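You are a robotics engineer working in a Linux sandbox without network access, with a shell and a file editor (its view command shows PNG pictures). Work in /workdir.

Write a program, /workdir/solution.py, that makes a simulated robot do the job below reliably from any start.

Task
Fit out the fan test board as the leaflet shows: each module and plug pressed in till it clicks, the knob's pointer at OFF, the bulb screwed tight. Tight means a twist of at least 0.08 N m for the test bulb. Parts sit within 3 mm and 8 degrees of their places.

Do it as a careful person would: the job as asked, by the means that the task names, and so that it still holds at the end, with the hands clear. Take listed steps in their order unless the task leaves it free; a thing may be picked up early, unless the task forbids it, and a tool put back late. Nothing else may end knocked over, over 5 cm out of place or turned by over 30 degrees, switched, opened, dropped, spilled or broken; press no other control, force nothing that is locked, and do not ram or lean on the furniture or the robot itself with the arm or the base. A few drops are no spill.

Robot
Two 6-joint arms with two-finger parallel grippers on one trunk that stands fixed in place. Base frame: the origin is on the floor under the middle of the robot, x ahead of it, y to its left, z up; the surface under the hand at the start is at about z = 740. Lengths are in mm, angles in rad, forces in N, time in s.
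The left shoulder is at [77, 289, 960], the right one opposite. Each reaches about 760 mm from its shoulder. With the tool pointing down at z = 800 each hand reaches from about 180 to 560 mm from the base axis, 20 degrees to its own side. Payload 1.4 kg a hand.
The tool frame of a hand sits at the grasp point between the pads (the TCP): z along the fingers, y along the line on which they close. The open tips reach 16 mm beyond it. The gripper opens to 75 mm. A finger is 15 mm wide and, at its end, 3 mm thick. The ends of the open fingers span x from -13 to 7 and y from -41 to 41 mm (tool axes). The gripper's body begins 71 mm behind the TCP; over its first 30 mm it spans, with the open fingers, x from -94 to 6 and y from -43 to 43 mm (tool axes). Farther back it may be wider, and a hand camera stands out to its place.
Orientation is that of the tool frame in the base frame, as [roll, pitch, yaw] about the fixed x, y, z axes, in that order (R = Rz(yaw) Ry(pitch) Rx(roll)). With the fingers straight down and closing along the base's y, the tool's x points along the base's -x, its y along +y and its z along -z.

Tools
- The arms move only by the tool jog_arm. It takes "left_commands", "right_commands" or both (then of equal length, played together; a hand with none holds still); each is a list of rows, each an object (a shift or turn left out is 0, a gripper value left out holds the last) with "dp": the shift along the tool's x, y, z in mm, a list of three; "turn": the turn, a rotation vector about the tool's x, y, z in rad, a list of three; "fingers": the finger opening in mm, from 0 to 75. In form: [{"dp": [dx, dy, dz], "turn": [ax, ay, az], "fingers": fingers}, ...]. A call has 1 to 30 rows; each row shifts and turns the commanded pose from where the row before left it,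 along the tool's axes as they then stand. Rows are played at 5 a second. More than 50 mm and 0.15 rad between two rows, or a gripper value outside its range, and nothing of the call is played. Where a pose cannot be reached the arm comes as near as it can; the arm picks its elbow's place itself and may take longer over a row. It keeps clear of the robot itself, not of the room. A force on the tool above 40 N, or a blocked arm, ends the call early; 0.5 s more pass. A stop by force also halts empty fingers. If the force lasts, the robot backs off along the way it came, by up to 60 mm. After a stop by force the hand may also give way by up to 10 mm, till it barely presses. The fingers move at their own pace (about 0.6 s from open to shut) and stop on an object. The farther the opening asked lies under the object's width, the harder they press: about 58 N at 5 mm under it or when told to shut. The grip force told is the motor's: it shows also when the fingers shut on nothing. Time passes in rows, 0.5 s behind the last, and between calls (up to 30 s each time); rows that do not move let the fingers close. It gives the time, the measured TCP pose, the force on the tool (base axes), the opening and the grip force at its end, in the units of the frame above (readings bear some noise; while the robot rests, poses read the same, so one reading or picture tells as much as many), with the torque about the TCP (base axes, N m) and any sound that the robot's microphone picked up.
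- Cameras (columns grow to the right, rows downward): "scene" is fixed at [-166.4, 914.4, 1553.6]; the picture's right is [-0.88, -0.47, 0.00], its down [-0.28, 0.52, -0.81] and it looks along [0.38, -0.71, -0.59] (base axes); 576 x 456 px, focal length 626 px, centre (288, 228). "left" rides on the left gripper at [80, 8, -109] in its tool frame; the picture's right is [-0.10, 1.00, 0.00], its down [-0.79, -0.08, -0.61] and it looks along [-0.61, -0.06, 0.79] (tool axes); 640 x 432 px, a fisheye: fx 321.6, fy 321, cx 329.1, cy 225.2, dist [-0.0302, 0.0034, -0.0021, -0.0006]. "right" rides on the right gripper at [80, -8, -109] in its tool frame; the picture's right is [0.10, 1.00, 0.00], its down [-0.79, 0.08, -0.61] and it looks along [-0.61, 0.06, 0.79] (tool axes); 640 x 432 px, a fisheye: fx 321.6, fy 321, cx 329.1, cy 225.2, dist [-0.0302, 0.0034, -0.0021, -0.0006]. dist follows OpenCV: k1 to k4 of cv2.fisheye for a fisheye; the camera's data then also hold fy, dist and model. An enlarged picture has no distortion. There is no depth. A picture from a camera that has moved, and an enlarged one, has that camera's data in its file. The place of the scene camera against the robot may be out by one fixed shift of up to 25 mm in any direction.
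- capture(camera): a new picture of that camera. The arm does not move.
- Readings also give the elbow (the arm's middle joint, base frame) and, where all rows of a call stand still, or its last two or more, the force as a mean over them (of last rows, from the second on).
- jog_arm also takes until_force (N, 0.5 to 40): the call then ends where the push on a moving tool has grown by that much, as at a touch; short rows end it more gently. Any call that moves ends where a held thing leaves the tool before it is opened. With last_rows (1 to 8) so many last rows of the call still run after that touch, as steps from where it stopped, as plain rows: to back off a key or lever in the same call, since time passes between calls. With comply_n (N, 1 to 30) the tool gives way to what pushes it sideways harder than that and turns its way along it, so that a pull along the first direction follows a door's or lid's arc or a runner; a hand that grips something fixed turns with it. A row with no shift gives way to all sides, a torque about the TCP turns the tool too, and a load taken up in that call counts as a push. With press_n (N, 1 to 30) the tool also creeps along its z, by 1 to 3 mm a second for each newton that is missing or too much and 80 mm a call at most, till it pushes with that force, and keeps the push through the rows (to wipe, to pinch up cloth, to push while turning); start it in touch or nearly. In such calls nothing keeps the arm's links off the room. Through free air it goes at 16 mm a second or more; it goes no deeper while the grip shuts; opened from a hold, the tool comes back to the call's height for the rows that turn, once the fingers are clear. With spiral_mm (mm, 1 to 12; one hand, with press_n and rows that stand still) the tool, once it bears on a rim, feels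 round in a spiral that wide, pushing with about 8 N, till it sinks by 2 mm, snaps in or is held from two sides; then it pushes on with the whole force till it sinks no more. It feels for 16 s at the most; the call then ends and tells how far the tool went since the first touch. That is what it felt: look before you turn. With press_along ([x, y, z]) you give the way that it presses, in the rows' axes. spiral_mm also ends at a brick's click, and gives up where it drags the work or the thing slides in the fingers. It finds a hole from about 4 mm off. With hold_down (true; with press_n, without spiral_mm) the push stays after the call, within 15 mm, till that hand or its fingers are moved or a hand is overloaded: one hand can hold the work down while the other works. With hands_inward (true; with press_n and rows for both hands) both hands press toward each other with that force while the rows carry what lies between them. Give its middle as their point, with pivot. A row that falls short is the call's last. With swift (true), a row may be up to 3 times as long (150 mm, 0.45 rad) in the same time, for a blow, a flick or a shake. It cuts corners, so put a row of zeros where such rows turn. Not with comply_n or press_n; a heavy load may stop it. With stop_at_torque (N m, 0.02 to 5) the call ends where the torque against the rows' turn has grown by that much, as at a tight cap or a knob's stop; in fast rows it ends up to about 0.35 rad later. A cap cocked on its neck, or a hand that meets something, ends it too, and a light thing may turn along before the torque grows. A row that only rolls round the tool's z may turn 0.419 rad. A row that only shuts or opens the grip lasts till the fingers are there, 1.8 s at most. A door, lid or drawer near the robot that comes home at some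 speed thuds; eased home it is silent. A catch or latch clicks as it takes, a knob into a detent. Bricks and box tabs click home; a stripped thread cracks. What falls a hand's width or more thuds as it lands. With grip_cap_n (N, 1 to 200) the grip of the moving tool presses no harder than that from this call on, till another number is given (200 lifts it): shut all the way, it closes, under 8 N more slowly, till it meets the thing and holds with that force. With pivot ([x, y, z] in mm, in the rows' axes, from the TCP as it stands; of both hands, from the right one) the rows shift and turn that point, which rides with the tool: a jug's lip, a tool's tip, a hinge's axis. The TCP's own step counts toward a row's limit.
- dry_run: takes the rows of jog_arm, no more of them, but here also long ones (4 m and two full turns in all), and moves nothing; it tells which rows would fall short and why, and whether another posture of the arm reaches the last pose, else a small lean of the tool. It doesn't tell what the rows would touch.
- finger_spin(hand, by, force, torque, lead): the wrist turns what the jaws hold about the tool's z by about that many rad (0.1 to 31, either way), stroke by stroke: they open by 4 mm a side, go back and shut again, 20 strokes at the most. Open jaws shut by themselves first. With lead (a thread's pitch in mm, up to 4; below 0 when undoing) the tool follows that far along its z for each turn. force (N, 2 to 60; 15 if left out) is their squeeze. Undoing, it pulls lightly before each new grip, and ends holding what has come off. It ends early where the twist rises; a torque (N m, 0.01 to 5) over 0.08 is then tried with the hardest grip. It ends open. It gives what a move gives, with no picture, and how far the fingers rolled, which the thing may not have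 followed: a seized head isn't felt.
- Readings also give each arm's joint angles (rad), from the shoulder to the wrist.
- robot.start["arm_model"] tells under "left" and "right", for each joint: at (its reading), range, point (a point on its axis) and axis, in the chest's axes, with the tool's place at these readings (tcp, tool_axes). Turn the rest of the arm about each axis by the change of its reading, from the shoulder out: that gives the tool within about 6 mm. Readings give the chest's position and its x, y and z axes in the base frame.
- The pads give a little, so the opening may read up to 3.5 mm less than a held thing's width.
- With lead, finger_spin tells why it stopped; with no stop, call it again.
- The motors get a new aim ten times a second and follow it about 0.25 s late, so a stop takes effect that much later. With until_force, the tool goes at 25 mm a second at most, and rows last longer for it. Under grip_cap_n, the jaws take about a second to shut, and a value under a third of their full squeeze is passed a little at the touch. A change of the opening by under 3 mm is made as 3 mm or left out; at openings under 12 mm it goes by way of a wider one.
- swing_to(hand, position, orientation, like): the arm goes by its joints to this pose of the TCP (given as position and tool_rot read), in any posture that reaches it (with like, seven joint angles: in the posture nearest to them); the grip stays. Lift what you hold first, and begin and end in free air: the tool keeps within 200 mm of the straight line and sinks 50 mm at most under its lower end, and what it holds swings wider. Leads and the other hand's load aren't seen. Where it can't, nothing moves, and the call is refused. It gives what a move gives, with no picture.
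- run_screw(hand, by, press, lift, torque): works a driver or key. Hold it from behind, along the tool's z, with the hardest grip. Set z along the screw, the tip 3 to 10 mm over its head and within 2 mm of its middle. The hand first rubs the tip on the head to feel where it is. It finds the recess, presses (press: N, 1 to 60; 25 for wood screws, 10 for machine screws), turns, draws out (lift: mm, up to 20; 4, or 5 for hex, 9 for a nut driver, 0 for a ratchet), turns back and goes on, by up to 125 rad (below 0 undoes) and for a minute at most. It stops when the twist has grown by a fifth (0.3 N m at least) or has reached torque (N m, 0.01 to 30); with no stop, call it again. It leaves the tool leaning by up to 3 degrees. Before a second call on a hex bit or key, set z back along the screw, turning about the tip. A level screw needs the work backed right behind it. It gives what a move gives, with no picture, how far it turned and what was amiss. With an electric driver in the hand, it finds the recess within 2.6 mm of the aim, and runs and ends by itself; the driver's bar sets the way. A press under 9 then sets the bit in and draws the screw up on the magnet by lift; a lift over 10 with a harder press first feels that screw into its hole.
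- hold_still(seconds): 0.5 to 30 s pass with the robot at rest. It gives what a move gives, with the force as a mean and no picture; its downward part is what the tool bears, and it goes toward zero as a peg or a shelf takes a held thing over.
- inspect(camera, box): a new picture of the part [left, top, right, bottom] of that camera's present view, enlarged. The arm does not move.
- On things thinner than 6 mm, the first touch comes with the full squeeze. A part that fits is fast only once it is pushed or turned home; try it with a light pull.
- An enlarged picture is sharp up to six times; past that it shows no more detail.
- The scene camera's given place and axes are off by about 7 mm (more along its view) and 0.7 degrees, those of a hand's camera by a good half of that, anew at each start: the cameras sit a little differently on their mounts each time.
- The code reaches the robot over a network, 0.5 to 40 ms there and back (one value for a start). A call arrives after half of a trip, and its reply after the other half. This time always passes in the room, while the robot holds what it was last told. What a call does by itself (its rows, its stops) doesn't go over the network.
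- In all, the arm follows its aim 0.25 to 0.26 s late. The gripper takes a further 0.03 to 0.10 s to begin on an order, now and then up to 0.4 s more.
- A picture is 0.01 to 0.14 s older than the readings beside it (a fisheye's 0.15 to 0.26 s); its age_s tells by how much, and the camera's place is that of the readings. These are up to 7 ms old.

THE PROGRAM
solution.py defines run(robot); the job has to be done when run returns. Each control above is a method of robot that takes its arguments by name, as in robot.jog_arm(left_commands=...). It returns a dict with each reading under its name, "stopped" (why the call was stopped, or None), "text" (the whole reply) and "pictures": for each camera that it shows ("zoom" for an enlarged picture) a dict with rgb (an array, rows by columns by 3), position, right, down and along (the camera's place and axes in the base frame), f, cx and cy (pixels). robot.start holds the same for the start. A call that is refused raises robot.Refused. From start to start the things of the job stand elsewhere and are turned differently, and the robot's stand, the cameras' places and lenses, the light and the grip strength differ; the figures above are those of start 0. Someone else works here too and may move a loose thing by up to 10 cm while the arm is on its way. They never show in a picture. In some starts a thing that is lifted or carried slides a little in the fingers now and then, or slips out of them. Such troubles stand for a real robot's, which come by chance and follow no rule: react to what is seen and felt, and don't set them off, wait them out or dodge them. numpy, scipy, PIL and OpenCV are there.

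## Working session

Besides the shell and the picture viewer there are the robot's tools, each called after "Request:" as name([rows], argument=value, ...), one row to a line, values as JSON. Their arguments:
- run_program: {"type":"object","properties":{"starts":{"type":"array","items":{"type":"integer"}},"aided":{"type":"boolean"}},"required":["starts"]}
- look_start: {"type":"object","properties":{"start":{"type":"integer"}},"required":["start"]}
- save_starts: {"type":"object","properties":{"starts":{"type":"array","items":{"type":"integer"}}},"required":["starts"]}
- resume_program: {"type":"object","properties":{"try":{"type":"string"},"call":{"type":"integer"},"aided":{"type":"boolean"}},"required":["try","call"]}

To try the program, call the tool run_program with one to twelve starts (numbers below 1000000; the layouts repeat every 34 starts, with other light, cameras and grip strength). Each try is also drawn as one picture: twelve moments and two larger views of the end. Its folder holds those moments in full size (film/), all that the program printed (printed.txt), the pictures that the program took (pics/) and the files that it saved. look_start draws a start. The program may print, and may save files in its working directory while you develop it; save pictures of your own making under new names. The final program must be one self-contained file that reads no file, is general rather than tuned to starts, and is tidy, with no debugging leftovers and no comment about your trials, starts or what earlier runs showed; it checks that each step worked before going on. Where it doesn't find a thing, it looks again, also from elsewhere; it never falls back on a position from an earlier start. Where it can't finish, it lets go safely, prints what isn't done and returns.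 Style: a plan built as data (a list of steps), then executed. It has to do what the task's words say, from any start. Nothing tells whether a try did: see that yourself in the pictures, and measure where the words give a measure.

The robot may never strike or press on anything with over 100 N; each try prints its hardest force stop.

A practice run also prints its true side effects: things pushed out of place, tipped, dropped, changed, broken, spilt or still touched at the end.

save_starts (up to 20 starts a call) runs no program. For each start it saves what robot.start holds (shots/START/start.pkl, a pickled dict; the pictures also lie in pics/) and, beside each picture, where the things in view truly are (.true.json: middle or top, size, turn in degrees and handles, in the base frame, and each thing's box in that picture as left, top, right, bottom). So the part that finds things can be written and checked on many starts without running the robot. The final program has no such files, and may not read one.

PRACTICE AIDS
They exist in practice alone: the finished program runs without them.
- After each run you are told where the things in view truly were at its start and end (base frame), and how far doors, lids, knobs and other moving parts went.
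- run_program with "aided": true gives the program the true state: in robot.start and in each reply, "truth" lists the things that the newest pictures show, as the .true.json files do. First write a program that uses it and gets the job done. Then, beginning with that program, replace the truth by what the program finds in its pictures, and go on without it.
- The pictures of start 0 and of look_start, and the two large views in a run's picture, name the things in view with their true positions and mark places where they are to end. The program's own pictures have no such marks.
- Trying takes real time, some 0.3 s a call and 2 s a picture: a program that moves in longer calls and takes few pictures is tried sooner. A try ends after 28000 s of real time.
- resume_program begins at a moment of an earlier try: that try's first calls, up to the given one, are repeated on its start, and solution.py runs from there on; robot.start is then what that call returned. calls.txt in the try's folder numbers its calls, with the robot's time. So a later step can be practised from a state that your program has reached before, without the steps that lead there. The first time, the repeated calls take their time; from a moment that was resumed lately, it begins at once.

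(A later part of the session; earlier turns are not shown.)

```bash
cd /workdir; cat src/35_kinematics.py src/40_hand.py src/45_room.py src/80_start.py
```

```text
# ---------------------------------------------------------------- the arms' geometry

SIDES = {"left": 1, "right": -1}
DOWN = np.diag([-1.0, 1.0, -1.0])
JOINT_LOW = np.array([-2.5, -1.45, 0.5, -1.49, 0.1, -2.01])
JOINT_HIGH = np.array([2.9, 1.98, 2.95, 1.49, 3.04, 2.01])
FOREARM, FOREARM_RISE = math.hypot(245, 60), math.atan2(60, 245)
GEAR_GIVE = np.radians([0, 0.05, 0, 0.31, 0.88, 0])


def chain(side, q):
    """The tool's pose, and a point and the axis of each joint, at the joint angles q."""
    R1 = rz(-side * q[..., 0])
    R2, R3, R4 = (R1 @ ry(q[..., 1:k + 2].sum(-1) - k * np.pi / 2) for k in range(3))
    R6 = R4 @ rx(side * (q[..., 4] - np.pi / 2)) @ rz(side * q[..., 5])
    p1 = np.broadcast_to([60, 300.0 * side, 960], R1.shape[:-1])
    p2 = p1 + 20 * R1[..., 0]
    p3 = p2 + 264 * R2[..., 2]
    p4 = p3 + R3 @ [245, 0, 60]
    p5 = p4 - 74 * R4[..., 2]
    axes = [-side * R1[..., 2], R1[..., 1], R1[..., 1], R1[..., 1], side * R4[..., 0], side * R6[..., 2]]
    return frame(R6 @ DOWN, p5 + R6 @ [-44, 0, -166.3]), np.stack([p1, p2, p3, p4, p5, p5], -2), np.stack(axes, -2)


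def angles(side, T):
    """The joint angles, elbow up, that give the tool's pose T; NaN beyond the arm's length."""
    wrist = apply(T, [-44, 0, -166.3]) - [60, 300.0 * side, 960]
    bearing = heading(wrist)
    R = rz(-bearing) @ T[..., :3, :3] @ DOWN
    pitch, roll = np.arctan2(R[..., 0, 2], R[..., 2, 2]), -np.arcsin(np.clip(R[..., 1, 2], -1, 1))
    spin = heading((rx(-roll) @ ry(-pitch) @ R)[..., 0])
    out, up = norm(wrist[..., :2]) - 20 + 74 * np.sin(pitch), wrist[..., 2] + 74 * np.cos(pitch)
    cosine = (out * out + up * up - 264 ** 2 - FOREARM ** 2) / (2 * 264 * FOREARM)
    bend = np.arccos(np.where(abs(cosine) < 1, cosine, np.nan))
    shoulder = np.arctan2(out, up) - np.arctan2(FOREARM * np.sin(bend), 264 + FOREARM * cosine)
    elbow = bend + FOREARM_RISE
    return np.stack([-side * bearing, shoulder, elbow, wrap(pitch - shoulder - elbow + np.pi), side * roll + np.pi / 2, side * spin], -1)


def jacobian(side, q, point=(0, 0, 0)):
    """How a point of the tool's frame shifts, and the tool turns, with each joint."""
    T, points, axes = chain(side, q)
    return np.concatenate([np.cross(axes, apply(T, point)[..., None, :] - points), axes], -1).swapaxes(-1, -2)


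def load(side, q):
    """The torques (N m) of the arm's own weight."""
    T, points, axes = chain(side, q)
    weights = np.triu(np.tile([0, 1.4, 1.0, 0.47, 0.4, 0.8], (6, 1))) * 9.81e-3
    centres = np.concatenate([(points[..., :-1, :] + points[..., 1:, :]) / 2, apply(T, [[-38, 0, -100]])], -2)
    moments = weights @ centres - weights.sum(1)[:, None] * points
    return axes[..., 1] * moments[..., 0] - axes[..., 0] * moments[..., 1]


def sag(side, q):
    """How far the gears give under that weight."""
    torque = load(side, q)
    return GEAR_GIVE * torque + np.radians([0, 0, 0, 0.11, 0, 0]) * np.tanh(torque / 0.05)


def pointing(position, yaw=0.0, tilt=0.0):
    """A tool pose with the fingers closing level, leaning by tilt from straight down towards yaw."""
    return frame(rz(yaw) @ ry(-tilt) @ DOWN, position)


class Calibration:
    """What lies between an arm's readings and the truth: joint zeros, camera mount and base."""

    SPREAD = np.r_[np.radians([1.5, 1, 1, 3, 1.5, 1.5]), 1.5, 1.5, 5, np.radians([0.3] * 3), 3, 3, 5, np.radians([0.4, 0.5])]

    def __init__(self, side, errors=np.zeros(17)):
        self.side, self.errors = side, errors
        right, along = unit(np.array([-0.0979 * side, 0.9952, 0])), unit(np.array([-0.6095, -0.06 * side, 0.7905]))
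        down = unit(np.cross(along, right))
        self.mount = frame(np.c_[np.cross(down, along), down, along], [80, 8 * side, -109.3]) @ twist(errors[6:12])
        shoulder = shift(60, 300 * side, 960)
        self.base = shoulder @ twist(np.r_[errors[12:16], errors[16] + math.radians(-1.2), 0]) @ inv(shoulder)

    def tool(self, q):
        return self.base @ chain(self.side, q + self.errors[:6] + sag(self.side, q))[0]

    def joints(self, T):
        """The joint readings at which the tool truly has the pose T; NaN out of reach."""
        q = angles(self.side, inv(self.base) @ T) - self.errors[:6]
        q = q - sag(self.side, q)
        return np.where(((q > JOINT_LOW) & (q < JOINT_HIGH)).all(-1, keepdims=True), q, np.nan)


Sighting = namedtuple("Sighting", "hand q seen information")


def calibrate(sightings, board):
    """Fits both arms' errors and the level board's pose to sightings of the board."""
    def misfit(hand, errors, moved):
        model = Calibration(SIDES[hand], errors)
        q, seen = (np.array([s[k] for s in sightings if s.hand == hand]) for k in (1, 2))
        return twist_of(inv(model.tool(q) @ model.mount @ seen) @ board @ frame(rz(moved[3]), moved[:3]))

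    x, step, slop = np.zeros(38), 1e-5, np.radians([0.08, 0.04, 0.04, 0.04, 0.05, 0.05])
    spread = np.r_[Calibration.SPREAD, Calibration.SPREAD, 100, 100, 1e-3, 1]
    for _ in range(5):
        normal, push = np.diag(1 / spread ** 2), -x / spread ** 2
        for k, hand in enumerate(SIDES):
            index = np.r_[np.arange(17) + 17 * k, 34:38]
            r = np.stack([misfit(hand, y[:17], y[17:]) for y in x[index] + np.vstack([np.zeros(21), np.eye(21) * step])], -1)
            for s, off, J in zip([s for s in sightings if s.hand == hand], r[..., 0], (r[..., 1:] - r[..., :1]) / step):
                W = np.linalg.inv(np.linalg.inv(s.information) + J[:, :6] * slop ** 2 @ J[:, :6].T)
                W = W / (1 + off @ W @ off / 12)
                normal[np.ix_(index, index)] += J.T @ W @ J
                push[index] -= J.T @ W @ off
        x = x + np.linalg.solve(normal, push)
    models = {hand: Calibration(side, x[17 * k:17 * k + 17]) for k, (hand, side) in enumerate(SIDES.items())}
    return models, board @ frame(rz(x[37]), x[34:37])


# ---------------------------------------------------------------- the hand's shape

FINGER = np.array([(16, -6.5, 2.8), (5, -17, 4.6), (-5, -26, 6.8), (-21, -41, 12), (-33, -53, 17), (-48, -93, 23), (-60, -93, 23)])


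def finger_shape(sign):
    """A finger with its pad in the plane y = 0; FINGER lists z, its back edge's x and its thickness."""
    rings = [at(rect(6.5 - back, thick, (6.5 + back) / 2, sign * thick / 2), z) for z, back, thick in FINGER[::-1]]
    return Shape([rings[k:k + 2] for k in range(len(rings) - 1)], spacing=20)


def finger_points():
    points = []
    for z in (16, 12, 8, 3, -3, -10, -18, -27, -37, -48, -60):
        back, thick = (np.interp(-z, -FINGER[:, 0], FINGER[:, k]) for k in (1, 2))
        points.append(grid(np.linspace(back, 6.5, 3 + int((6.5 - back) / 18)), [0, thick], [z]))
    return np.vstack(points)


FINGER_SHAPES = {sign: finger_shape(sign) for sign in (-1, 1)}
FINGER_POINTS = finger_points()
PALM = Shape([prism(rect(101, 110, -44, 0), -90, -52), lathe([(31, -200), (31, -88)], -44, 0, 8)], spacing=1e4)
CAMERA = Shape([prism(rect(112, 40, 44, 0), -131, -106)], spacing=1e4)
HAND_BALLS = np.array([*np.c_[grid([-82, -56, -30, -4], [-32, 0, 32], [-76]), np.full(12, 15)], (-80, 0, -98, 20),
                       *[(-44, 0, z, 31) for z in (-105, -135, -166)],
                       *[(x, 8, -119, 7) for x in range(-5, 80, 12)], (87, 8, -118, 14.5)], float)
LINK_RADII = np.array([42, 42, 42, 42, 45, 45, 45, 48, 55, 48, 48])


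def hand_balls(T, gap, side):
    """Centres and radii of balls that cover the fingers and the hand with its camera."""
    across = np.multiply.outer(gap, [[0, 0.5, 0]])
    fingers = np.concatenate([FINGER_POINTS + across, FINGER_POINTS * [1, -1, 1] - across], -2)
    centres = np.concatenate([apply(T, fingers), apply(T, HAND_BALLS[:, :3] * [1, side, 1])], -2)
    return centres, np.r_[np.zeros(2 * len(FINGER_POINTS)), HAND_BALLS[:, 3]]


def arm_balls(model, q, gap):
    """The same for the hand and the whole arm."""
    T, points, axes = chain(model.side, q + model.errors[:6] + sag(model.side, q))
    hand, radii = hand_balls(T, gap, model.side)
    shoulder, elbow, wrist, neck = (points[..., k, :] for k in (1, 2, 3, 4))
    links = [neck + model.side * s * axes[..., 4, :] for s in (45, 72)] + [(neck + wrist) / 2]
    links += [wrist + s / 5 * (elbow - wrist) for s in range(6)] + [elbow + s * (shoulder - elbow) for s in (0.3, 0.6)]
    return apply(model.base, np.concatenate([hand, np.stack(links, -2)], -2)), np.r_[radii, LINK_RADII]


def finger_covers(T, gap, margin):
    fingers = [Thing("finger", T @ shift(y=sign * gap / 2), shape) for sign, shape in FINGER_SHAPES.items()]
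    return [(thing, margin) for thing in [Thing("palm", T, PALM), *fingers]]


def hands_apart(givers, gaps, taker, gap):
    """How near two hands come while one goes in to the pose taker, and the other leaves each of the poses givers."""
    hand = [t for t, _ in finger_covers(np.eye(4), gap + 4, 0)] + [Thing("camera", np.eye(4), CAMERA)]
    room = np.full(len(givers), 15.0)
    for come, go in ((0, 0), (14, 0), (0, 14), (35, 0), (0, 35)):
        clear = room > 4
        if clear.any():
            poses = shift(z=come) @ inv(taker) @ givers[clear] @ shift(z=-go)
            room[clear] = np.minimum(room[clear], clearance(*hand_balls(poses, gaps[clear] + 4, 0), hand, 15))
    return room


# ---------------------------------------------------------------- what is in the way

def block(x, y, z):
    return Shape([prism(rect(x[1] - x[0], y[1] - y[0], sum(x) / 2, sum(y) / 2), *z)], spacing=1e4)


BEAM = Thing("beam", np.eye(4), block((-200, 142), (-520, 520), (700, 893)), 10)
LEAFLET = Shape([[np.c_[np.full(3, x), [(150, 0), (340, 0), (315, 252)]] for x in (-208, 212)]], spacing=1e4)
NEIGHBOURS = [((-900, -428), (-200, 140), (0, 60)), ((-900, -445), (140, 380), (0, 260)), ((-430, -366), (-82, -4), (0, 40)),
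              ((-423, -359), (48, 112), (0, 47)), ((-405, -377), (66, 94), (0, 142)), ((-400, -357), (-155, -129), (0, 20))]
TABLE_LOW, TABLE_HIGH = np.array([-420, -255]), np.array([520, 380])


def furniture(board):
    """The work place that the board is screwed to, with the next work place to its left."""
    bench = board @ shift(z=TABLE - PLATE)
    return [BEAM, Thing("table", bench, block((-1000, 560), (-262, 420), (-50, 0))),
            Thing("wall", bench, block((TABLE_HIGH[0], 900), (-1000, 600), (-50, 900)), 2),
            Thing("leaflet", bench, LEAFLET, 4), Thing("board", board, BOARD_BOX),
            Thing("brackets", bench, block((-162, 178), (-12, 12), (0, 7))),
            *[Thing("neighbour", bench, block(*box), 3) for box in NEIGHBOURS]]


def clearance(centres, radii, things, far=40.0):
    """For each set of balls, how near it comes to the things; far at the most."""
    flat = centres.reshape(-1, 3)
    radii = np.broadcast_to(radii, centres.shape[:-1]).ravel()
    gaps = np.full(len(flat), far)
    for thing in things:
        shape = thing.shape
        index = np.flatnonzero(norm(flat - thing.middle) < shape.radius + radii + far + thing.pad)
        local = apply(inv(thing.pose), flat[index])
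        rough = norm(np.maximum(abs(local - shape.centre) - (shape.high - shape.centre), 0)) - radii[index] - thing.pad
        near = rough < gaps[index]
        if near.any():
            index = index[near]
            fine = shape.distance(local[near]) - radii[index] - thing.pad
            gaps[index] = np.minimum(gaps[index], np.where(rough[near] > -radii[index] - thing.pad, np.maximum(fine, rough[near]), fine))
    return gaps.reshape(centres.shape[:-1]).min(-1)


def apart(centres, radii, other_centres, other_radii):
    """For each set of balls, how near it comes to another set; only every few of the fingers' points count."""
    mine, theirs = ((r > 0) | (np.arange(len(r)) % 7 == 0) for r in (radii, other_radii))
    distances = cdist(centres[..., mine, :].reshape(-1, 3), other_centres[theirs]) - np.maximum(other_radii[theirs], 8)
    return (distances.min(1).reshape(*centres.shape[:-2], -1) - np.maximum(radii[mine], 8)).min(-1)


# ---------------------------------------------------------------- getting to know the room

ABOVE_ALL = Thing("parts", np.eye(4), block((150, 900), (-900, 900), (700, 820)))
SURVEY = [(side, x, y) for side, rows in ((-1, (-30, -220, -410)), (1, (-70, 130, 320))) for k, y in enumerate(rows)
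          for x in (-165, 10, 190)[::1 - 2 * (k % 2)]]


def find_board(view):
    """Fits the board to a view, in which it may lie anywhere on the table."""
    low, step = np.array([250, -350]), 2.5
    uv = view.pixels(at(grid(np.arange(low[0], 850, step), np.arange(low[1], 400, step)), PLATE)).reshape(240, 300, 2)
    top = np.float32(cv2.remap(view.rgb, np.float32(uv), None, cv2.INTER_LINEAR).min(2))
    best = (-np.inf, None)
    for yaw, scale in grid(np.radians(np.arange(-114, -65, 4)), [0.92, 1, 1.08]):
        template = np.zeros((96, 144), np.float32)
        for corners, value in [(PLATE_OUTLINE, 1)] + [(rect(w - 3.6, 40.4, x, y), 0) for x, y, w in WINDOWS]:
            uv = (corners @ rz(yaw)[:2, :2].T * scale / step + [48, 72])[:, ::-1]
            cv2.fillConvexPoly(template, np.int32(uv * 8), value, shift=3)
        _, value, _, (u, v) = cv2.minMaxLoc(cv2.matchTemplate(top, template - cv2.GaussianBlur(template, (0, 0), 8), cv2.TM_CCORR))
        if value > best[0]:
            best = value, frame(rz(yaw), [*(low + step * np.array([v + 48, u + 72])), PLATE])
    fits = [fit_shape([view], BOARD, best[1] @ shift(*near), stiffness(25, 5), 12) for near in grid([-8, 0, 8], [-8, 0, 8])]
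    return fit_shape([view], BOARD, max(fits, key=lambda fit: fit.score).pose, stiffness(25, 5), 2, most=600)


def first_look(cell):
    """Finds the board roughly, from high up."""
    cell.fixed = [BEAM, Thing("all", shift(z=40), ABOVE_ALL.shape), Thing("far", np.eye(4), block((620, 900), (-900, 900), (700, 1050)))]
    for arm in cell.arms:
        arm.anchor()
    for arm in cell.arms:
        cell.park(cell.other(arm))
        cell.travel(arm, arm.reach(pointing([380, 110 * arm.side, 1020], -0.25 * arm.side, 0.45)), 0)
        fit = find_board(arm.shoot(at(grid([330, 720], [-250, 280]), PLATE)))
        trace("board %.2f" % fit.score, fit.pose[:3, 3].round())  #dev
        if fit.score > 0.5:
            cell.board = frame(rz(heading(fit.pose[:3, 0])), [*fit.pose[:2, 3], PLATE])
            cell.fixed = [Thing(t.kind, t.pose, t.shape, t.pad + 25) for t in furniture(cell.board)[1:] + [ABOVE_ALL]] + [BEAM]
            return
    raise Trouble("the board isn't seen")


def sight_board(cell, arm):
    """Looks at the board in nine postures that differ widely, and takes the camera's white from its plate."""
    cell.park(cell.other(arm))
    q = np.vstack([cell.outlooks(arm, apply(cell.board, [-x * arm.side, 0, 0]), [270, 340]) for x in (0, 70)])
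    q, weights = q[arm.model.tool(q)[:, 2, 2] < -0.7], np.array([2, 1.5, 1, 1.3, 1.5, 0.8])
    todo, sightings, colours = [np.argmin(abs(q - q.mean(0)) @ weights)], [], []
    while len(todo) < 9:
        todo.append(cdist(q * weights, q[todo] * weights).min(1).argmax())
    while todo:
        with suppress(Trouble):
            cell.travel(arm, q[todo.pop(abs(q[todo] - arm.q).max(1).argmin())], 0)
            view = arm.shoot(apply(cell.board, at(PLATE_OUTLINE * 1.1, 0)))
            fit = find_board(view)
            if fit.score > 0.55:
                sightings.append(Sighting(arm.hand, arm.q, inv(view.camera) @ fit.pose, fit.information))
                plate = apply(fit.pose, at(grid(np.arange(-120, 140, 20), [-3, 3]), 0))
                colours += [view.rgb[v, u] for u, v in view.pixels(plate[view.shows(plate)]).astype(int)]
    if len(sightings) < 5:
        raise Trouble(f"the {arm.hand} camera can't make out the board")
    arm.white = np.median(colours, 0) / np.median(colours, 0).mean()
    return sightings


def overlook(cell, arm, place):
    """A view of the table round a place, from above, in a list that is empty if the arm can't get there."""
    cell.park(cell.other(arm))
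    points = at(circle(140, *place[:2], 12), TABLE + 15)
    return [arm.shoot(points)] if vantage(cell, arm, (points + points.mean(0)) / 2, [320, 370], lambda rays: -1.7 * norm(rays[:, :2])) else []


def survey(cell):
    return [view for side, x, y in SURVEY for view in overlook(cell, cell.arms[side < 0], cell.board[:2, 3] + [x, y])]


def missing(cell):
    return list((Counter(step.kind for step in PLAN) - Counter(part.kind for part in cell.parts)).elements())


def take_stock(cell, views, usual):
    if missing(cell):
        found = find_parts(views, missing(cell), cell.board, cell.fixed + cell.parts, usual)
        cell.parts += found
        trace("found", len(found), [(t.kind, round(t.merit, 2), t.middle.round().tolist()) for t in found if t.merit < 0.55 or not usual], "missing", missing(cell))  #dev


def set_up(cell):
    """Calibrates both arms on the board, and finds the racks and the parts."""
    first_look(cell)
    sightings = [sighting for arm in cell.arms for sighting in sight_board(cell, arm)]
    models, cell.board = calibrate(sightings, cell.board)
    for arm in cell.arms:
        arm.model = models[arm.hand]
    R = np.array([twist_of(inv(cell.board) @ models[s.hand].tool(s.q) @ models[s.hand].mount @ s.seen) for s in sightings])  #dev
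    trace(len(sightings), "rms", deg6(R.std(0)), cell.board[:2, 3].round(1), np.degrees(heading(cell.board[:3, 0])).round(1))  #dev
    cell.fixed = furniture(cell.board) + [ABOVE_ALL]
    views = survey(cell)
    cell.fixed = furniture(cell.board) + find_racks(views, cell.board)
    for usual in (True, False):
        take_stock(cell, views, usual)


def search(cell):
    """Looks for the parts whose places aren't known: round where one was last seen, and then all over the table."""
    if cell.last_seen is not None:
        place, cell.last_seen, views = cell.last_seen, None, []
        for arm in sorted(cell.arms, key=lambda arm: -arm.side * place[1]):
            views += overlook(cell, arm, place)
            take_stock(cell, views, False)
            if not missing(cell):
                return
    take_stock(cell, survey(cell), False)
```

```bash
cd /workdir; cat dev/t_x9.py; cat dev/t_log.py; cat dev/t_x8.py; cat t.sh; cat dev/s3.py; ls runs | tail -12; cat runs/024*/printed.txt | head -60
```

```text
USE_CACHE=True
def _run(robot):
    cell=Cell(robot);set_up(cell);arm=cell.arms[0];cell.park(cell.arms[1])
    X,yaw,tilt=-60,-.3,.9
    T=pointing(apply(cell.board,[X,0,0]),yaw,tilt)@shift(z=-16);T=shift(z=6.5*np.sin(tilt))@T
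    cell.travel(arm,arm.reach(shift(z=30)@T),0);aim=shift(z=16)
    for swift in (False,True):
      for F,n in ((16,2),(16,4),(16,8),(24,2),(24,4),(24,8)):
        arm.glide(shift(z=10)@T);arm.glide(T,30);q=arm.reach(shift(z=-1)@T);half=arm.pushing(q,6,aim[:3,3]);cmd=arm.pushing(q,F,aim[:3,3])
        arm.send([half]*2);t=arm.reply['time_s']
        try: arm.send([cmd]*n+[half],swift=swift);print(swift,F,n,'ok %.1f'%(arm.reply['time_s']-t))
        except Trouble as e: print(swift,F,n,str(e)[25:80],'%.1f'%(arm.reply['time_s']-t))
        arm.send([arm.holding(q)]*2)
    arm.glide(shift(z=30)@T);cell.park(arm)
    arm=cell.arms[1];cell.travel(arm,arm.reach(pointing([263,228,830],np.radians(62),.39)),60)
    goal=pointing([263,228,800],np.radians(62),.39);step=twist_of(inv(chain(-1,arm.command)[0])@chain(-1,arm.reach(goal))[0])
    print(np.degrees(arm.q).round(),np.degrees(arm.command-arm.q).round(1))
    print(robot.dry_run(right_commands=[{'dp':(step[:3]/2).tolist()}]*6)['text'][:700])


import pickle,time,os
np.set_printoptions(precision=1,suppress=True,linewidth=170)
LOG={'shots':[],'calls':[],'notes':[]}
def show6(T): return np.r_[T[:3,3],np.degrees(turn_of(T[:3,:3]))]
def deg6(x): return np.r_[x[:3],np.degrees(x[3:])]
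_shoot=Arm.shoot;_note=Arm.note;TAG=[''];NOW=[0];_print=print;TRACE=open('trace.txt','w')
def trace(*a): _print('%4.0f'%NOW[0],*a,file=TRACE,flush=True)
def print(*a): _print('%4.0f'%NOW[0],*a,flush=True);trace('!!!',*a)
def desc(T):
    z=T[:3,2];return '%d@%d%s'%(np.degrees(np.arccos(min(1,-z[2]))),np.degrees(heading(z)) if z[2]>-.999 else np.degrees(heading(-T[:3,0])),'h' if T[2,0]>.05 else '')
def shoot(arm,pts):
    v=_shoot(arm,pts);LOG['shots'].append(dict(hand=arm.hand,q=arm.q,gap=arm.gap,tag=TAG[0],f=v.f,cx=v.middle[0]+.5,cy=v.middle[1]+.5,time=NOW[0],call=len(LOG['calls']),camera=v.camera,white=arm.white,
        parts=[(t.kind,t.pose) for t in CELL[0].parts] if CELL else [],part=CELL[0].parts.index(arm.part) if arm.part else None));v.shot=LOG['shots'][-1];return v
_move=View.move
def move(v,m): _move(v,m);v.shot['camera']=v.camera
View.move=move
CELL=[];_init=Cell.__init__
def init(c,robot): _init(c,robot);CELL[:]=[c]
Cell.__init__=init
def note(arm,reply,idle=False):
    _note(arm,reply,idle);NOW[0]=reply['time_s']
    if reply.get('heard') and reply['heard']!='snap': trace('HEARD',reply['heard'])
    LOG['calls'].append(dict(hand=arm.hand,tag=TAG[0],cmd=arm.command,q=arm.q,reply={k:v for k,v in reply.items() if k not in('pictures','truth','text')}))
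Arm.shoot=shoot;Arm.note=note
START=os.getcwd().split('start')[-1];_set_up=set_up;USE_CACHE=False
def set_up(c):
    f='/workdir/tmp/found%s.pkl'%START
    if USE_CACHE and os.path.exists(f):
        b,R,F,E,W=pickle.load(open(f,'rb'));c.board=b
        for a in c.arms:
            a.model=Calibration(a.side,E[a.hand]);a.anchor()
            if isinstance(W,dict): a.white=W[a.hand]
        c.fixed=furniture(b)+[Thing(n,p,RACKS[n][1]) for n,p in R];c.parts=[Thing(n,p) for n,p in F]
    else:
        _set_up(c)
        pickle.dump((c.board,[(t.kind,t.pose) for t in c.fixed if t.kind in RACKS],[(t.kind,t.pose) for t in c.parts],{a.hand:a.model.errors for a in c.arms},{a.hand:a.white for a in c.arms}),open('found.pkl','wb'))
    LOG['errors']={a.hand:a.model.errors for a in c.arms};LOG['board']=c.board;LOG['racks']=[(t.kind,t.pose) for t in c.fixed if t.kind in RACKS]
_run=run
def run(robot):
    try: _run(robot)
    finally:
        pickle.dump(LOG,open('log.pkl','wb'));print('cpu %.0f'%time.process_time())
USE_CACHE=True
PLAN_=PLAN;_perform=perform
def perform(cell,step):
    if PLAN.index(step) in {'8':(1,5,12,14,15),'7':(1,14)}[START]: _perform(cell,step)
#!/bin/sh
# t.sh RUN FROM TO [exclude-regex]
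awk -v a=$2 -v b=$3 '$1>=a && $1<=b' /workdir/runs/$1/trace.txt | grep -v -E " reg ${4:+|$4}" | sed 's/  */ /g; s/\[ /[/g; s/ \]/]/g' | cut -c1-${W:-110}
from dev.lib import *
L=pickle.load(open(f'/workdir/runs/{sys.argv[1]}/log.pkl','rb'));a,b=map(float,sys.argv[2:4])
np.set_printoptions(precision=1)
for c in L['calls']:
    r=c['reply'];h=c['hand']
    if a<=r['time_s']<=b:
        q=np.delete(r[h+'_joint angles'],2);print(r['time_s'],h[0],np.degrees(q).round(),'lead',np.degrees(c['cmd']-q).round(1),np.round(r[h+'_position']),np.round(r[h+'_wrist_force']),r[h+'_grip_width'],r.get('heard') or '')
018_start8
019_start8
020_start0
020_start8
021_start7
021_start8
022_start14
022_start2
022_start3
022_start5
023_start3
024_start3
  14 False 16 2 ok 1.9
  22 False 16 4 ok 2.3
  31 False 16 8 ok 3.1
  38 False 24 2 ok 2.3
  47 False 24 4 ok 2.7
  56 False 24 8 ok 3.5
  62 True 16 2 ok 1.1
  69 True 16 4 ok 1.5
  77 True 16 8 ok 2.3
  84 True 24 2 ok 1.5
  92 True 24 4 ok 1.9
 100 True 24 8 ok 2.7
 114 [71. 66. 36. 55. 89.  8.] [ 0.1  0.1 -1.4  0.7  1.  -0.1]
 114 every row is in reach
 114 cpu 1
```

```bash
cd /workdir; W=200 ./t.sh 022_start14 860 1130 "reg |settled|held " | head -90
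```

```text
 863 locate 0.77 shown 1.00 [0. 2.6 1.2 -1.7 1.7 0.2]
 867 at grip [0.1 -0.2 0.7 0.1 -0.2 0.1] 63.5 48.0
 870 carry ['enter 0.5']
 876 seen [-0.7 0.9 18.1 0.2 0.2 0.2]
 883 seen [-0.2 -0. 1.3 0. 0. 0.2]
 887 leaned [0.7 0.4 -4.8 -0.2 0.8 0.3]
 890 F 12 [-1. -1.4 0.7 -0.1 0.1 -0.1] []
 893 thrust 127.34522561531232 None []
 893 F 19 [-1.2 -0.9 0.5 -0. 0.2 -0.1] []
 895 thrust 158.86115079514198 None ['snap']
 895 F 24 [-1.6 -1.6 -0.8 -0. 0.2 -0.2] ['snap']
 897 in seat 0.58 shown 0.64 [0.1 0. -0.1 0.1 -0.7 -0.]
 900 ===== bulb
 900 bulb right cost 7.6 70@33 w46 FETCH
 912 locate 0.73 shown 1.00 [0.5 -1.9 -1.9 0.7 -0.5 -5.3]
 918 at grip [-0.7 -0.4 0.2 -0.1 0.3 -0.5] 61.7 45.73786
 920 gap 39.4
 921 !!! bulb: the fingers missed the bulb
 924 bulb right cost 7.6 69@-15 w45 FETCH
 932 locate 0.69 shown 1.00 [0.5 -0.7 0.6 -1.4 -0.5 -2.5]
 940 at grip [-0.3 -0.1 0.3 -0. -0.7 -0.3] 61.4 46.15071
 945 carry ['enter 3.0']
 951 seen [-3. -1.3 8.1 -0.6 0.5 -0.]
 957 seen [0.5 0.2 2.4 -0.1 0.1 -0.1]
 966 !!! bulb: the right arm was stopped: stopped in row 5 (right hand): the arm was blocked; the commanded pose is now the measured one
 968 carry ['enter 5.9', 'hand_over inf', 'put_down 6.3']
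 970 seen [-2.7 4.1 18.3 0.7 -0.2 0.]
 979 seen [-0.8 -1.7 -0.7 -0.4 0.7 0.1]
 980 seen [0.3 -0.1 0. -0. 0.3 0.1]
 985 !!! bulb: the right arm was stopped: stopped in row 5 (right hand): the arm was blocked; the commanded pose is now the measured one
 987 carry ['enter 8.9', 'hand_over inf', 'put_down 6.3']
 996 put [0.3 0.7 -2.2 0.2 -0. -0.]
 999 bulb left cost 0.4 29@29 w44 
1008 locate 0.70 shown 1.00 [-0.4 0. -1.7 0. -0.2 3.3]
1013 at grip [-0.2 0.7 -0.8 -0.2 -0.3 0.2] 60.7 44.0
1017 carry ['enter 0.4']
1022 seen [0.9 2.3 16.9 0.1 -0.7 -0.]
1024 seen [-0.1 1.9 0.9 0.2 0.3 0.]
1029 seen [3. -0.4 1.4 -0.2 -0.4 0.]
1034 seen [0.3 -0.4 0.8 -0.4 0.5 -0.]
1037 leaned [-0. 1.5 -4. -0.3 0.9 0.1]
1038 HEARD pop
1049 stroke 70 [-0.5 1. -1.4 0.2 0.2 0.3] ['pop']
1062 in seat 0.71 shown 0.81 [-0.4 -0.4 6.2 -1.2 3.1 -0.]
1072 at grip [0.1 -0.4 0.6 -1.1 -0.2 0.2] 61.0 44.0
1090 stroke 80 [0.5 -0.4 -0.9 0. -0.2 0.5] ['pop']
1097 in seat 0.71 shown 0.79 [-0.1 -0.1 6.6 -0.2 0.6 -0.]
1100 at grip [0.8 -0.9 0.9 -0.1 -0.4 0.1] 58.1 44.0
1114 stroke 80 [0.3 0.2 -1. 0. 0.1 0.3] ['pop']
1121 in seat 0.73 shown 0.79 [-0.1 -0.1 5.4 -0.5 1. -0.]
1124 at grip [-0. -1. 0.3 0. -0.1 0.1] 58.3 44.0
```

```bash
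cd /workdir; W=170 ./t.sh 022_start14 1130 1700 "settled|held " | head -100; cat runs/022_start14/printed.txt | tail -20
```

```text
1138 stroke 80 [0.5 0.5 -0.9 0.4 0. 0.4] ['pop']
1145 in seat 0.72 shown 0.79 [-0.2 -0.1 4.7 -0.5 1.2 -0.]
1150 at grip [0.5 0.3 -0.3 0.6 -0.4 0.3] 58.5 44.0
1164 stroke 80 [0.6 -0.9 -0.6 0.1 -0.2 0.3] ['pop']
1171 in seat 0.75 shown 0.78 [-0.1 -0.2 3.8 -0.6 1.2 -0.]
1176 at grip [-0.1 0.1 -0.7 0.6 -0.1 0.2] 58.3 44.0
1192 stroke 80 [-0.7 0.6 -0.1 0.5 0.2 0.4] ['pop']
1200 in seat 0.76 shown 0.78 [-0.1 -0.2 3.4 -0.5 0.9 -0.]
1205 at grip [1.3 -0.4 -0.3 0.3 -0.5 0.1] 58.5 44.0
1218 stroke 80 [-0.7 1.1 -0.9 0.3 -0.1 0.1] ['pop']
1226 in seat 0.73 shown 0.78 [-0.1 -0.1 2.7 -0.1 0.5 0.1]
1232 at grip [-0.8 0.1 -0.5 1.2 -0.3 0.3] 58.3 44.0
1244 stroke 80 [-0.4 0.6 -0.3 0.3 -0.3 0.2] ['pop']
1252 in seat 0.72 shown 0.78 [-0.1 -0.1 2. -0.2 0.6 0.]
1260 at grip [-0.3 1.6 0.4 -1.7 0.5 -0.1] 58.3 44.0
1272 stroke 80 [-0.4 1.5 -0.5 0.3 -0.2 0.6] ['pop']
1280 in seat 0.76 shown 0.78 [0. -0. 1.4 0. -0.1 0.1]
1286 at grip [0.3 -0.7 0.8 -0.1 -0.4 -0.] 58.5 44.0
1298 stroke 80 [-2.3 2.6 -1.2 0.2 0.3 1.2] ['pop']
1306 in seat 0.73 shown 0.78 [-0.1 -0.1 0.8 -0.2 0.6 0.]
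1310 at grip [-1.3 0.6 -0.3 -0. 0.4 0.1] 58.3 44.0
1324 stroke 80 [-2.9 3.9 -1.2 0.2 0.5 1.4] ['pop']
1331 in seat 0.73 shown 0.79 [-0. -0. 1.2 0.1 0.2 0.]
1337 at grip [-0.6 0.6 -0.6 0.1 -0.5 -0.] 58.3 44.0
1350 stroke 80 [-3.3 5.3 -0.7 0.1 0.5 1.5] ['pop']
1358 in seat 0.70 shown 0.78 [-0.1 -0.1 0.8 -0.3 0.7 -0.]
1369 at grip [-3.1 2.7 -4.7 -0.1 -0.2 -0.2] 58.5 44.0
1369 !!! bulb: the fingers can't get round the bulb
1374 in seat 0.72 shown 0.80 [-0.4 -0.2 -0.2 -1.2 2.7 -0.]
1386 at grip [-1.1 -0.3 3.7 -0.2 -2. -0.3] 60.5 44.0
1404 stroke 80 [-4.3 3.8 0.5 -0.2 0.6 1.5] ['pop']
1411 in seat 0.73 shown 0.78 [-0. -0.1 1. -0. 0.3 0.]
1424 at grip [-5.6 1.8 -2.5 -0.4 -0.3 -0.1] 58.1 44.0
1424 !!! bulb: the fingers can't get round the bulb
1428 in seat 0.71 shown 0.80 [-0.3 -0.3 -0.1 -1.2 2.4 -0.]
1440 at grip [-1. 0.3 -2.6 -0.5 -0.6 0.] 60.1 44.0
1457 stroke 80 [-3.8 3.8 1. 0.3 0.1 1.4] ['pop']
1465 in seat 0.72 shown 0.78 [-0. -0.1 1.1 0. 0.2 -0.]
1477 at grip [-3.8 1.2 2.5 1.1 -1.4 0.2] 58.7 44.0
1490 stroke 80 [-12.3 10.9 0.6 0.6 2.5 1.3] ['pop']
1498 in seat 0.69 shown 0.71 [-0.1 -0.1 1.7 -1.1 0.3 -0.]
1510 at grip [-2.7 0.7 3. -0. -1.4 -0.2] 49.9 44.0
1537 in seat 0.72 shown 0.80 [-0.4 -0.2 -0.1 -1.3 3.1 0.]
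1546 at grip [0.5 -1.9 -0.4 -0.6 0.4 -0.4] 60.1 44.0
1564 stroke 80 [1.4 1.3 -1. -0. 0.5 1.9] ['pop']
1571 in seat 0.74 shown 0.79 [-0.1 -0.1 1. 0. 0.4 0.]
1574 at grip [0.2 -0.7 -0.6 -0.1 -0. -0.1] 58.1 44.0
1588 stroke 80 [1.5 -0.3 -2.1 -0. 0.2 0.6] ['pop']
1595 in seat 0.74 shown 0.78 [-0.1 -0. 1.1 -0. 0.4 0.]
1603 at grip [-5.2 -0.1 -17.2 0.5 2.1 -0.2] 58.3 44.0
1603 !!! bulb: the fingers can't get round the bulb
1606 in seat 0.77 shown 0.79 [-0.3 -0.3 0.2 -1. 2.2 -0.]
1615 at grip [-2. 0.6 -11.3 0.3 1.1 -0.1] 66.4 44.0
1615 !!! bulb: the fingers can't get round the bulb
1618 !!! Stopped: the bulb couldn't be fitted. Not done: bulb, fuse carrier, knob, capacitor, capacitor, neon tester, three-pin plug.
1624 !!! cpu 56
 372 three-pin socket: the right arm was stopped: stopped in row 5 (right hand): the arm was blocked; the commanded pose is now the measured one
 391 three-pin socket: the right arm was stopped: stopped in row 5 (right hand): the arm was blocked; the commanded pose is now the measured one
 439 three-pin socket: the right arm was stopped: stopped in row 3 (right hand): the arm was blocked; the commanded pose is now the measured one
 459 three-pin socket: the right arm was stopped: stopped in row 5 (right hand): the arm was blocked; the commanded pose is now the measured one
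 921 bulb: the fingers missed the bulb
 966 bulb: the right arm was stopped: stopped in row 5 (right hand): the arm was blocked; the commanded pose is now the measured one
 985 bulb: the right arm was stopped: stopped in row 5 (right hand): the arm was blocked; the commanded pose is now the measured one
1369 bulb: the fingers can't get round the bulb
1424 bulb: the fingers can't get round the bulb
1528 bulb: the left arm was stopped: stopped in row 25 (left hand): the held thing left the tool; the commanded pose is now the measured one
1603 bulb: the fingers can't get round the bulb
1615 bulb: the fingers can't get round the bulb
1618 Stopped: the bulb couldn't be fitted. Not done: bulb, fuse carrier, knob, capacitor, capacitor, neon tester, three-pin plug.
1624 cpu 56
```

```bash
cd /workdir; W=170 ./t.sh 022_start3 840 1520 "settled|held " | head -150
```

```text
 840 seen [2.9 2. 6.8 -0.8 0.7 -0.]
 849 seen [4.1 1.8 4.9 -0.4 0.3 -0.1]
 857 seen [2.7 2.4 6. -0.5 1.3 0.1]
 865 seen [1.4 1.2 3.2 -0.2 0.5 0.1]
 872 seen [0.4 1.2 6.7 0.2 0.6 -0.]
 882 seen [2.3 0.7 2.3 -0.9 0.9 -0.1]
 890 seen [4.7 3.8 5.5 -0.1 1.1 -0.2]
 902 seen [0.9 -0.9 2.4 -0.6 0.2 -0.2]
 910 seen [3.2 1.8 8.1 0. -0.2 -0.2]
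 921 seen [2.8 0.3 3.2 -0.4 0.2 -0.2]
 931 seen [3.5 1.5 4.3 -0.2 -0. -0.2]
 940 seen [2.1 1.1 3.8 -0.1 -0.1 -0.1]
 947 seen [0.3 0.8 0.9 -0.1 0.3 0.]
 954 leaned [-3.2 -3. 1.7 -1.1 1.5 0.2]
 955 leaned [-4.9 -1.2 0.8 -1.2 1.6 0.5]
 956 missed [-2.9 -2.3 1. -1. 1.2 0.5]
 958 seen [-0.9 -1. 8.1 -0.6 0.8 0.1]
 970 seen [0.3 1.3 0.2 0.1 0.5 0.1]
 977 leaned [-4.7 -0.8 1.2 -1. 1.7 0.5]
 978 leaned [-5.6 -1. 0.3 -1.1 1.9 0.6]
 980 missed [-2.8 -1.3 0.8 -0.8 1.4 0.5]
 984 !!! bulb: the bulb won't enter
 984 carry ['enter 3.5']
 984 seen [-0.9 0.4 14.5 -0.5 0.9 0.1]
 993 seen [-1.1 1.9 2.4 -0.6 0.9 -0.]
 999 seen [1.7 3.5 6.4 -0.5 0.8 -0.1]
1007 seen [0.9 -0.6 0.7 -0.6 0.1 -0.1]
1013 seen [2.1 0.7 3.5 -0.7 0.6 -0.1]
1017 seen [-0.4 0.6 2.4 -0.4 0.2 0.]
1023 seen [2.1 1. 2.5 -0.8 0.8 -0.1]
1029 seen [2.3 1.1 2.8 -0.7 1.1 -0.2]
1036 seen [4.3 1.6 7.4 -0.9 1.6 -0.2]
1045 seen [1.7 1.9 7.8 -0.3 0.6 -0.]
1053 seen [0.6 1.1 3.4 -0.3 0.6 -0.]
1059 seen [4.1 2. 5.8 -0.3 0.3 -0.1]
1063 seen [-0. 0.6 1.2 -0.1 0.3 0.]
1069 seen [5.2 3.1 7.9 0.1 0.1 -0.]
1078 seen [2.2 0.2 3.1 -0.2 0.4 -0.]
1080 seen [1.2 0.6 2.9 -0.2 0.6 -0.]
1087 leaned [-2.7 -0.1 0.4 -1. 2.1 -0.2]
1088 leaned [-3.4 -0.8 -0.2 -1.2 2.2 -0.2]
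1090 missed [-1.4 -0.6 -6.6 -1.1 1.8 -0.3]
1091 seen [1.7 1.3 1.7 -0.2 0.3 -0.1]
1097 seen [5. 2.5 4. -0.2 0.1 -2.4]
1109 seen [4.7 1.5 4.2 -0.2 -0.1 -0.]
1117 seen [4.5 2.1 7.7 0.3 -0.4 0.]
1125 seen [3.1 2. 5.3 -0.2 0.6 0.1]
1133 seen [4. 2.9 10.5 0.4 -0.3 0.1]
1142 seen [3.8 2.1 2.4 0. 0.2 0.]
1149 seen [2.5 1.4 4.1 -0.2 0.6 0.1]
1157 seen [4.3 3.8 3. 0.2 0.3 0.1]
1167 seen [-0.6 0.4 -1.8 -0.3 1.2 0.1]
1173 seen [2.5 1.1 3.9 -0.4 0.4 0.]
1181 seen [1.9 2.6 7.6 -0.2 0.5 0.1]
1189 seen [3.8 1.5 5.4 -0.2 -0.2 -0.1]
1197 seen [3.3 3.3 8.6 -0.1 0.1 0.]
1204 !!! bulb: the bulb won't enter
1207 carry ['enter 6.6', 'hand_over inf', 'put_down 4.5']
1222 put [4.7 6.8 -0.7 0.8 -0.7 0.2]
1225 bulb left cost 0.5 37@-75 w44 
1235 locate 0.66 shown 1.00 [-0.1 -0.1 -1.6 -0.2 0.1 1.7]
1240 at grip [-0.5 -1.3 -0.3 -1. 0.6 -0.1] 60.3 44.0
1244 carry ['enter 0.5']
1249 seen [-1.6 -0. 17.6 -0.8 -0.7 -0.]
1254 seen [-0.1 -0.3 0.6 0.3 0.4 -2.3]
1260 seen [0.1 0.3 0.6 1.1 1.8 -1.6]
1266 seen [-1. -0.3 -0.1 0.8 2. -1.3]
1272 seen [0.1 -1.1 -0. 0.8 1.7 -1.1]
1281 leaned [-0.6 1.2 0.2 1.1 2. -5.9]
1282 HEARD pop
1282 leaned [-2.8 3.3 -5.8 1.7 2.6 -5.9]
1288 stroke 10 [0.3 -0.5 -0.3 -0. 0. -0.1] ['pop']
1297 in seat 0.58 shown 0.79 [-0.5 0.1 6. -0.4 2.7 -0.]
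1301 at grip [-0. 0.1 0.4 -0.1 0.1 -0.] 61.0 44.0
1319 stroke 80 [-2.6 0.8 -2. 0.3 1.2 -0.2] ['pop', 'snap']
1326 in seat 0.72 shown 0.72 [-0.2 0.2 5.9 -0.1 1. -0.]
1333 at grip [-2. -0. -1.1 -1.3 1.8 -0.7] 58.2 44.0
1346 stroke 80 [-0.9 1.8 -1. 0.3 0.6 0.] ['pop', 'snap']
1354 in seat 0.69 shown 0.78 [-0.3 0.2 4.9 -0.2 1.1 -0.]
1357 at grip [0.6 0.1 -0. 0.1 0.1 0.] 58.2 44.0
1370 stroke 80 [-0.3 1.5 -0.9 0.2 0.3 -0.] ['pop', 'snap']
1377 in seat 0.69 shown 0.77 [-0.2 0.2 4.1 -0. 0.7 0.]
1383 at grip [0.4 -0.6 0.5 -0.5 0.2 -0.3] 58.4 44.0
1396 stroke 80 [-1. 1.3 -1.2 0.2 0.5 -0.2] ['pop', 'snap']
1404 in seat 0.73 shown 0.69 [-0.1 0.2 3.4 -0. 0.5 0.]
1411 at grip [0.1 -0. 2. -0.4 0.4 -0.] 58.2 44.0
1424 stroke 80 [-0.1 1.5 -1.4 0.3 0.5 0.] ['pop', 'snap']
1432 in seat 0.73 shown 0.76 [-0.2 0.1 2.5 -0.1 1.1 0.]
1438 at grip [0.6 -1.9 1.8 -0.6 0.1 -0.1] 58.4 44.0
1452 stroke 80 [-0.2 1.3 -1. 0.2 0.4 0.3] ['pop', 'snap']
1459 in seat 0.72 shown 0.70 [-0.3 0. 1.7 -0.4 1.6 -0.]
1464 at grip [-0.4 1. 0.1 -1.4 1.3 -0.3] 58.4 44.0
1482 stroke 80 [-0. 0.4 -0.8 0.1 0.2 0.2] ['pop', 'snap']
1489 in seat 0.75 shown 0.76 [-0.2 0.1 0.8 -0.3 1.2 -0.]
1493 at grip [-0.6 -0.8 0.2 -0.1 0. -0.1] 58.2 44.0
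1509 stroke 80 [0.4 0.9 -0.7 0. 0.1 0.1] ['pop', 'snap']
1516 in seat 0.73 shown 0.70 [-0.2 0. 0.1 -0.3 1. 0.]
```

```bash
cd /workdir; ls runs/022_start5 | head; W=150 ./t.sh 022_start5 300 440 "settled|held " | head -40; python3 -m dev.s3 022_start5 322 372 | cut -c1-150
```

```text
calls.txt
film
film.png
found.pkl
log.pkl
pics
printed.txt
solution.py
trace.txt
 301 at grip [20.3 -0.7 22.5 5.3 -1.2 -0.3] 60.2 44.0
 301 !!! three-pin socket: the fingers can't get round the three-pin socket
 307 three-pin socket right cost 1.7 37@62 w44 
 316 locate 0.83 shown 1.00 [2.9 3.2 3.9 0.6 -0.1 -0.3]
 316 three-pin socket right cost 0.8 37@62 w44 
 322 locate 0.82 shown 1.00 [0.1 -0.3 0.1 -0. 0. 0.]
 322 three-pin socket right cost 0.6 37@62 w44 
 329 locate 0.81 shown 1.00 [-0.4 0.1 -0.2 0. 0.1 0.1]
 329 three-pin socket right cost 0.7 37@62 w44 
 336 locate 0.83 shown 1.00 [0.8 -0.3 -0.3 -0.1 -0.2 -0.2]
 336 three-pin socket right cost 0.7 37@62 w44 
 344 locate 0.80 shown 1.00 [-0.6 -0.1 -0. 0.1 0.3 0.1]
 361 at grip [-10.3 -10.6 -5.2 -1.7 2.1 0.5] 60.2 44.0
 361 !!! three-pin socket: the fingers can't get round the three-pin socket
 364 three-pin socket right cost 3.2 22@63 w44 
 366 locate 0.86 shown 1.00 [-3.1 -4.2 -3.9 -1.3 0.1 -0.2]
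 366 three-pin socket right cost 2.5 21@61 w44 
 368 locate 0.85 shown 1.00 [1.9 3.1 0.7 0.7 -0.5 -0.1]
 368 three-pin socket right cost 2.5 22@61 w44 
 370 locate 0.84 shown 1.00 [1.5 -0. -1. 0. -0.3 -0.2]
 370 three-pin socket right cost 2.3 22@60 w44 
 374 locate 0.79 shown 0.95 [6.9 6.3 -1.5 -0.3 0.2 -11.9]
 374 three-pin socket left cost 0.2 0@-40 w48 
 384 locate 0.83 shown 1.00 [11.8 -8.2 3.1 0.4 0.2 4.3]
 384 !!! three-pin socket: no clear way
 384 three-pin socket right cost 2.6 22@54 w44 
 394 locate 0.86 shown 1.00 [3.9 1.5 3.7 0.4 -0.5 -0.1]
 394 three-pin socket right cost 1.6 23@53 w44 
 395 locate 0.82 shown 1.00 [-4.8 -1.1 -3. -0.4 0.4 0.5]
 395 three-pin socket right cost 1.8 22@54 w44 
 397 locate 0.85 shown 1.00 [0.1 2.5 0.8 0.5 0. 0.2]
 397 three-pin socket right cost 1.7 22@55 w44 
 398 locate 0.88 shown 1.00 [4.1 -3.5 -0.9 -0.4 -0. -0.6]
 398 three-pin socket right cost 1.6 22@54 w44 
 400 locate 0.84 shown 1.00 [-0.4 0.2 0.2 0. 0.1 0.2]
 416 at grip [8.9 -18.7 -9.3 -1.4 -5. -6.] 60.2 44.0
 416 !!! three-pin socket: the fingers can't get round the three-pin socket
 422 three-pin socket right cost 2.9 52@54 w44 
 429 locate 0.19 shown 1.00 [7.4 1.6 0.4 4.3 -0.7 -7.9]
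 429 !!! three-pin socket: the three-pin socket isn't where it was
322.3 r [70. 41. 81. 11. 96.  8.] lead [ 2.6  4.6 -2.4  1.6  0.6  1. ] [269. 238. 881.] [ 0. -0. -0.] 60.2 
326.0 r [ 46.  15.  89.  38. 110.  33.] lead [ 3.5  3.6 -1.5  2.   2.4  1.1] [ 405.    2. 1002.] [ 0.  0. -1.] 60.2 
329.3 r [70. 41. 81. 11. 96.  8.] lead [ 2.6  4.5 -2.6  1.6  0.9  1.3] [269. 238. 880.] [0. 0. 0.] 60.2 
333.0 r [44. 19. 83. 68. 89. -6.] lead [ 3.7  3.3 -1.8  1.3  1.8  2.6] [315. -54. 973.] [-2. -1. -3.] 60.2 
336.3 r [70. 41. 81. 11. 96.  8.] lead [ 2.6  4.4 -2.5  1.8  0.7  1. ] [269. 239. 880.] [-0. -0. -1.] 60.2 
340.2 r [ 37.  -2. 113.  25. 100.  16.] lead [ 4.2  2.7 -0.5  1.7  3.2  1. ] [384. -72. 986.] [-1. -0. -1.] 60.2 
343.7 r [70. 41. 81. 11. 96.  8.] lead [ 2.7  4.5 -2.5  1.5  1.1  1.3] [269. 238. 880.] [-0. -0.  0.] 60.2 
347.6 r [34.  9. 86. 65. 89.  1.] lead [ 4.5  2.6 -0.4  0.9  3.2  3.1] [ 348.  -98. 1017.] [1. 1. 0.] 60.2 
351.3 r [70. 41. 81. 11. 96.  8.] lead [ 2.7  4.4 -2.3  1.8  0.8  0.9] [269. 239. 880.] [ 0.  0. -1.] 60.2 
353.9 r [70. 44. 83.  6. 96.  8.] lead [ 2.6  4.5 -2.4  1.7  0.4  0.9] [270. 240. 852.] [-1. -0.  0.] 60.2 
355.2 r [72. 45. 84.  6. 95. 10.] lead [ 0.3  2.8 -1.2  0.4  0.9 -0.6] [247. 245. 844.] [-1.  0.  2.] 60.2 
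355.9 r [72. 45. 84.  6. 95. 10.] lead [ 0.5  2.6 -1.1 -0.6  1.1 -0.3] [246. 242. 840.] [1. 0. 1.] 60.2 
356.6 r [72. 45. 84.  6. 95. 10.] lead [-0.3  2.3 -1.2 -0.5  0.7 -0.1] [245. 241. 837.] [-1. -3.  2.] 60.2 
359.1 r [72. 50. 84.  6. 95. 10.] lead [-0.1  0.7 -2.3 -0.9  1.4 -0.4] [242. 233. 794.] [-1. -5.  0.] 60.2 
359.8 r [72. 50. 84.  6. 95. 10.] lead [ 0.1  0.  -0.5 -3.   2.  -0.2] [242. 233. 795.] [-1. -2.  0.] 60.2 
360.6 r [72. 50. 84.  6. 95. 10.] lead [ 0.1  0.  -0.5 -3.   2.  -0.2] [242. 233. 795.] [-2. -2.  0.] 60.2 
361.3 r [72. 50. 84.  6. 95. 10.] lead [ 0.1  0.  -0.5 -3.   2.  -0.2] [242. 233. 795.] [-0. -2. -0.] 60.2 
362.0 r [72. 50. 84.  6. 96. 10.] lead [ 0.1  0.  -0.4 -3.   1.9 -0.2] [242. 233. 795.] [ 0. -3.  1.] 68.2 
364.1 r [72. 47. 79. 18. 93. 10.] lead [ 0.1 -1.8  1.7 -4.4  2.1  0.2] [234. 225. 827.] [1. 5. 0.] 68.2 
366.2 r [71. 61. 48. 47. 93.  9.] lead [-0.3  0.9 -5.2 -0.   1.3  0.6] [242. 230. 826.] [ -5. -13.  -1.] 60.2 
367.8 r [71. 64. 46. 50. 94.  9.] lead [-0.1 -1.3 -4.4 -1.3  0.6  0.9] [241. 218. 805.] [-0. -2. -0.] 60.2 
368.7 r [72. 64. 50. 52. 94.  9.] lead [ 0.6 -6.8 -2.2  2.5  0.4  0.4] [227. 192. 785.] [ 4.  7. -1.] 60.2 
370.0 r [71. 65. 47. 47. 94.  9.] lead [-0.  -2.  -4.7  0.3  0.4  0.5] [244. 224. 800.] [-2. -7.  0.] 60.2 
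371.9 r [72. 60. 53. 50. 95. 10.] lead [ 0.5 -3.  -2.8  1.2 -0.1 -0.6] [231. 198. 810.] [-2. -4. -1.] 60.2 
```

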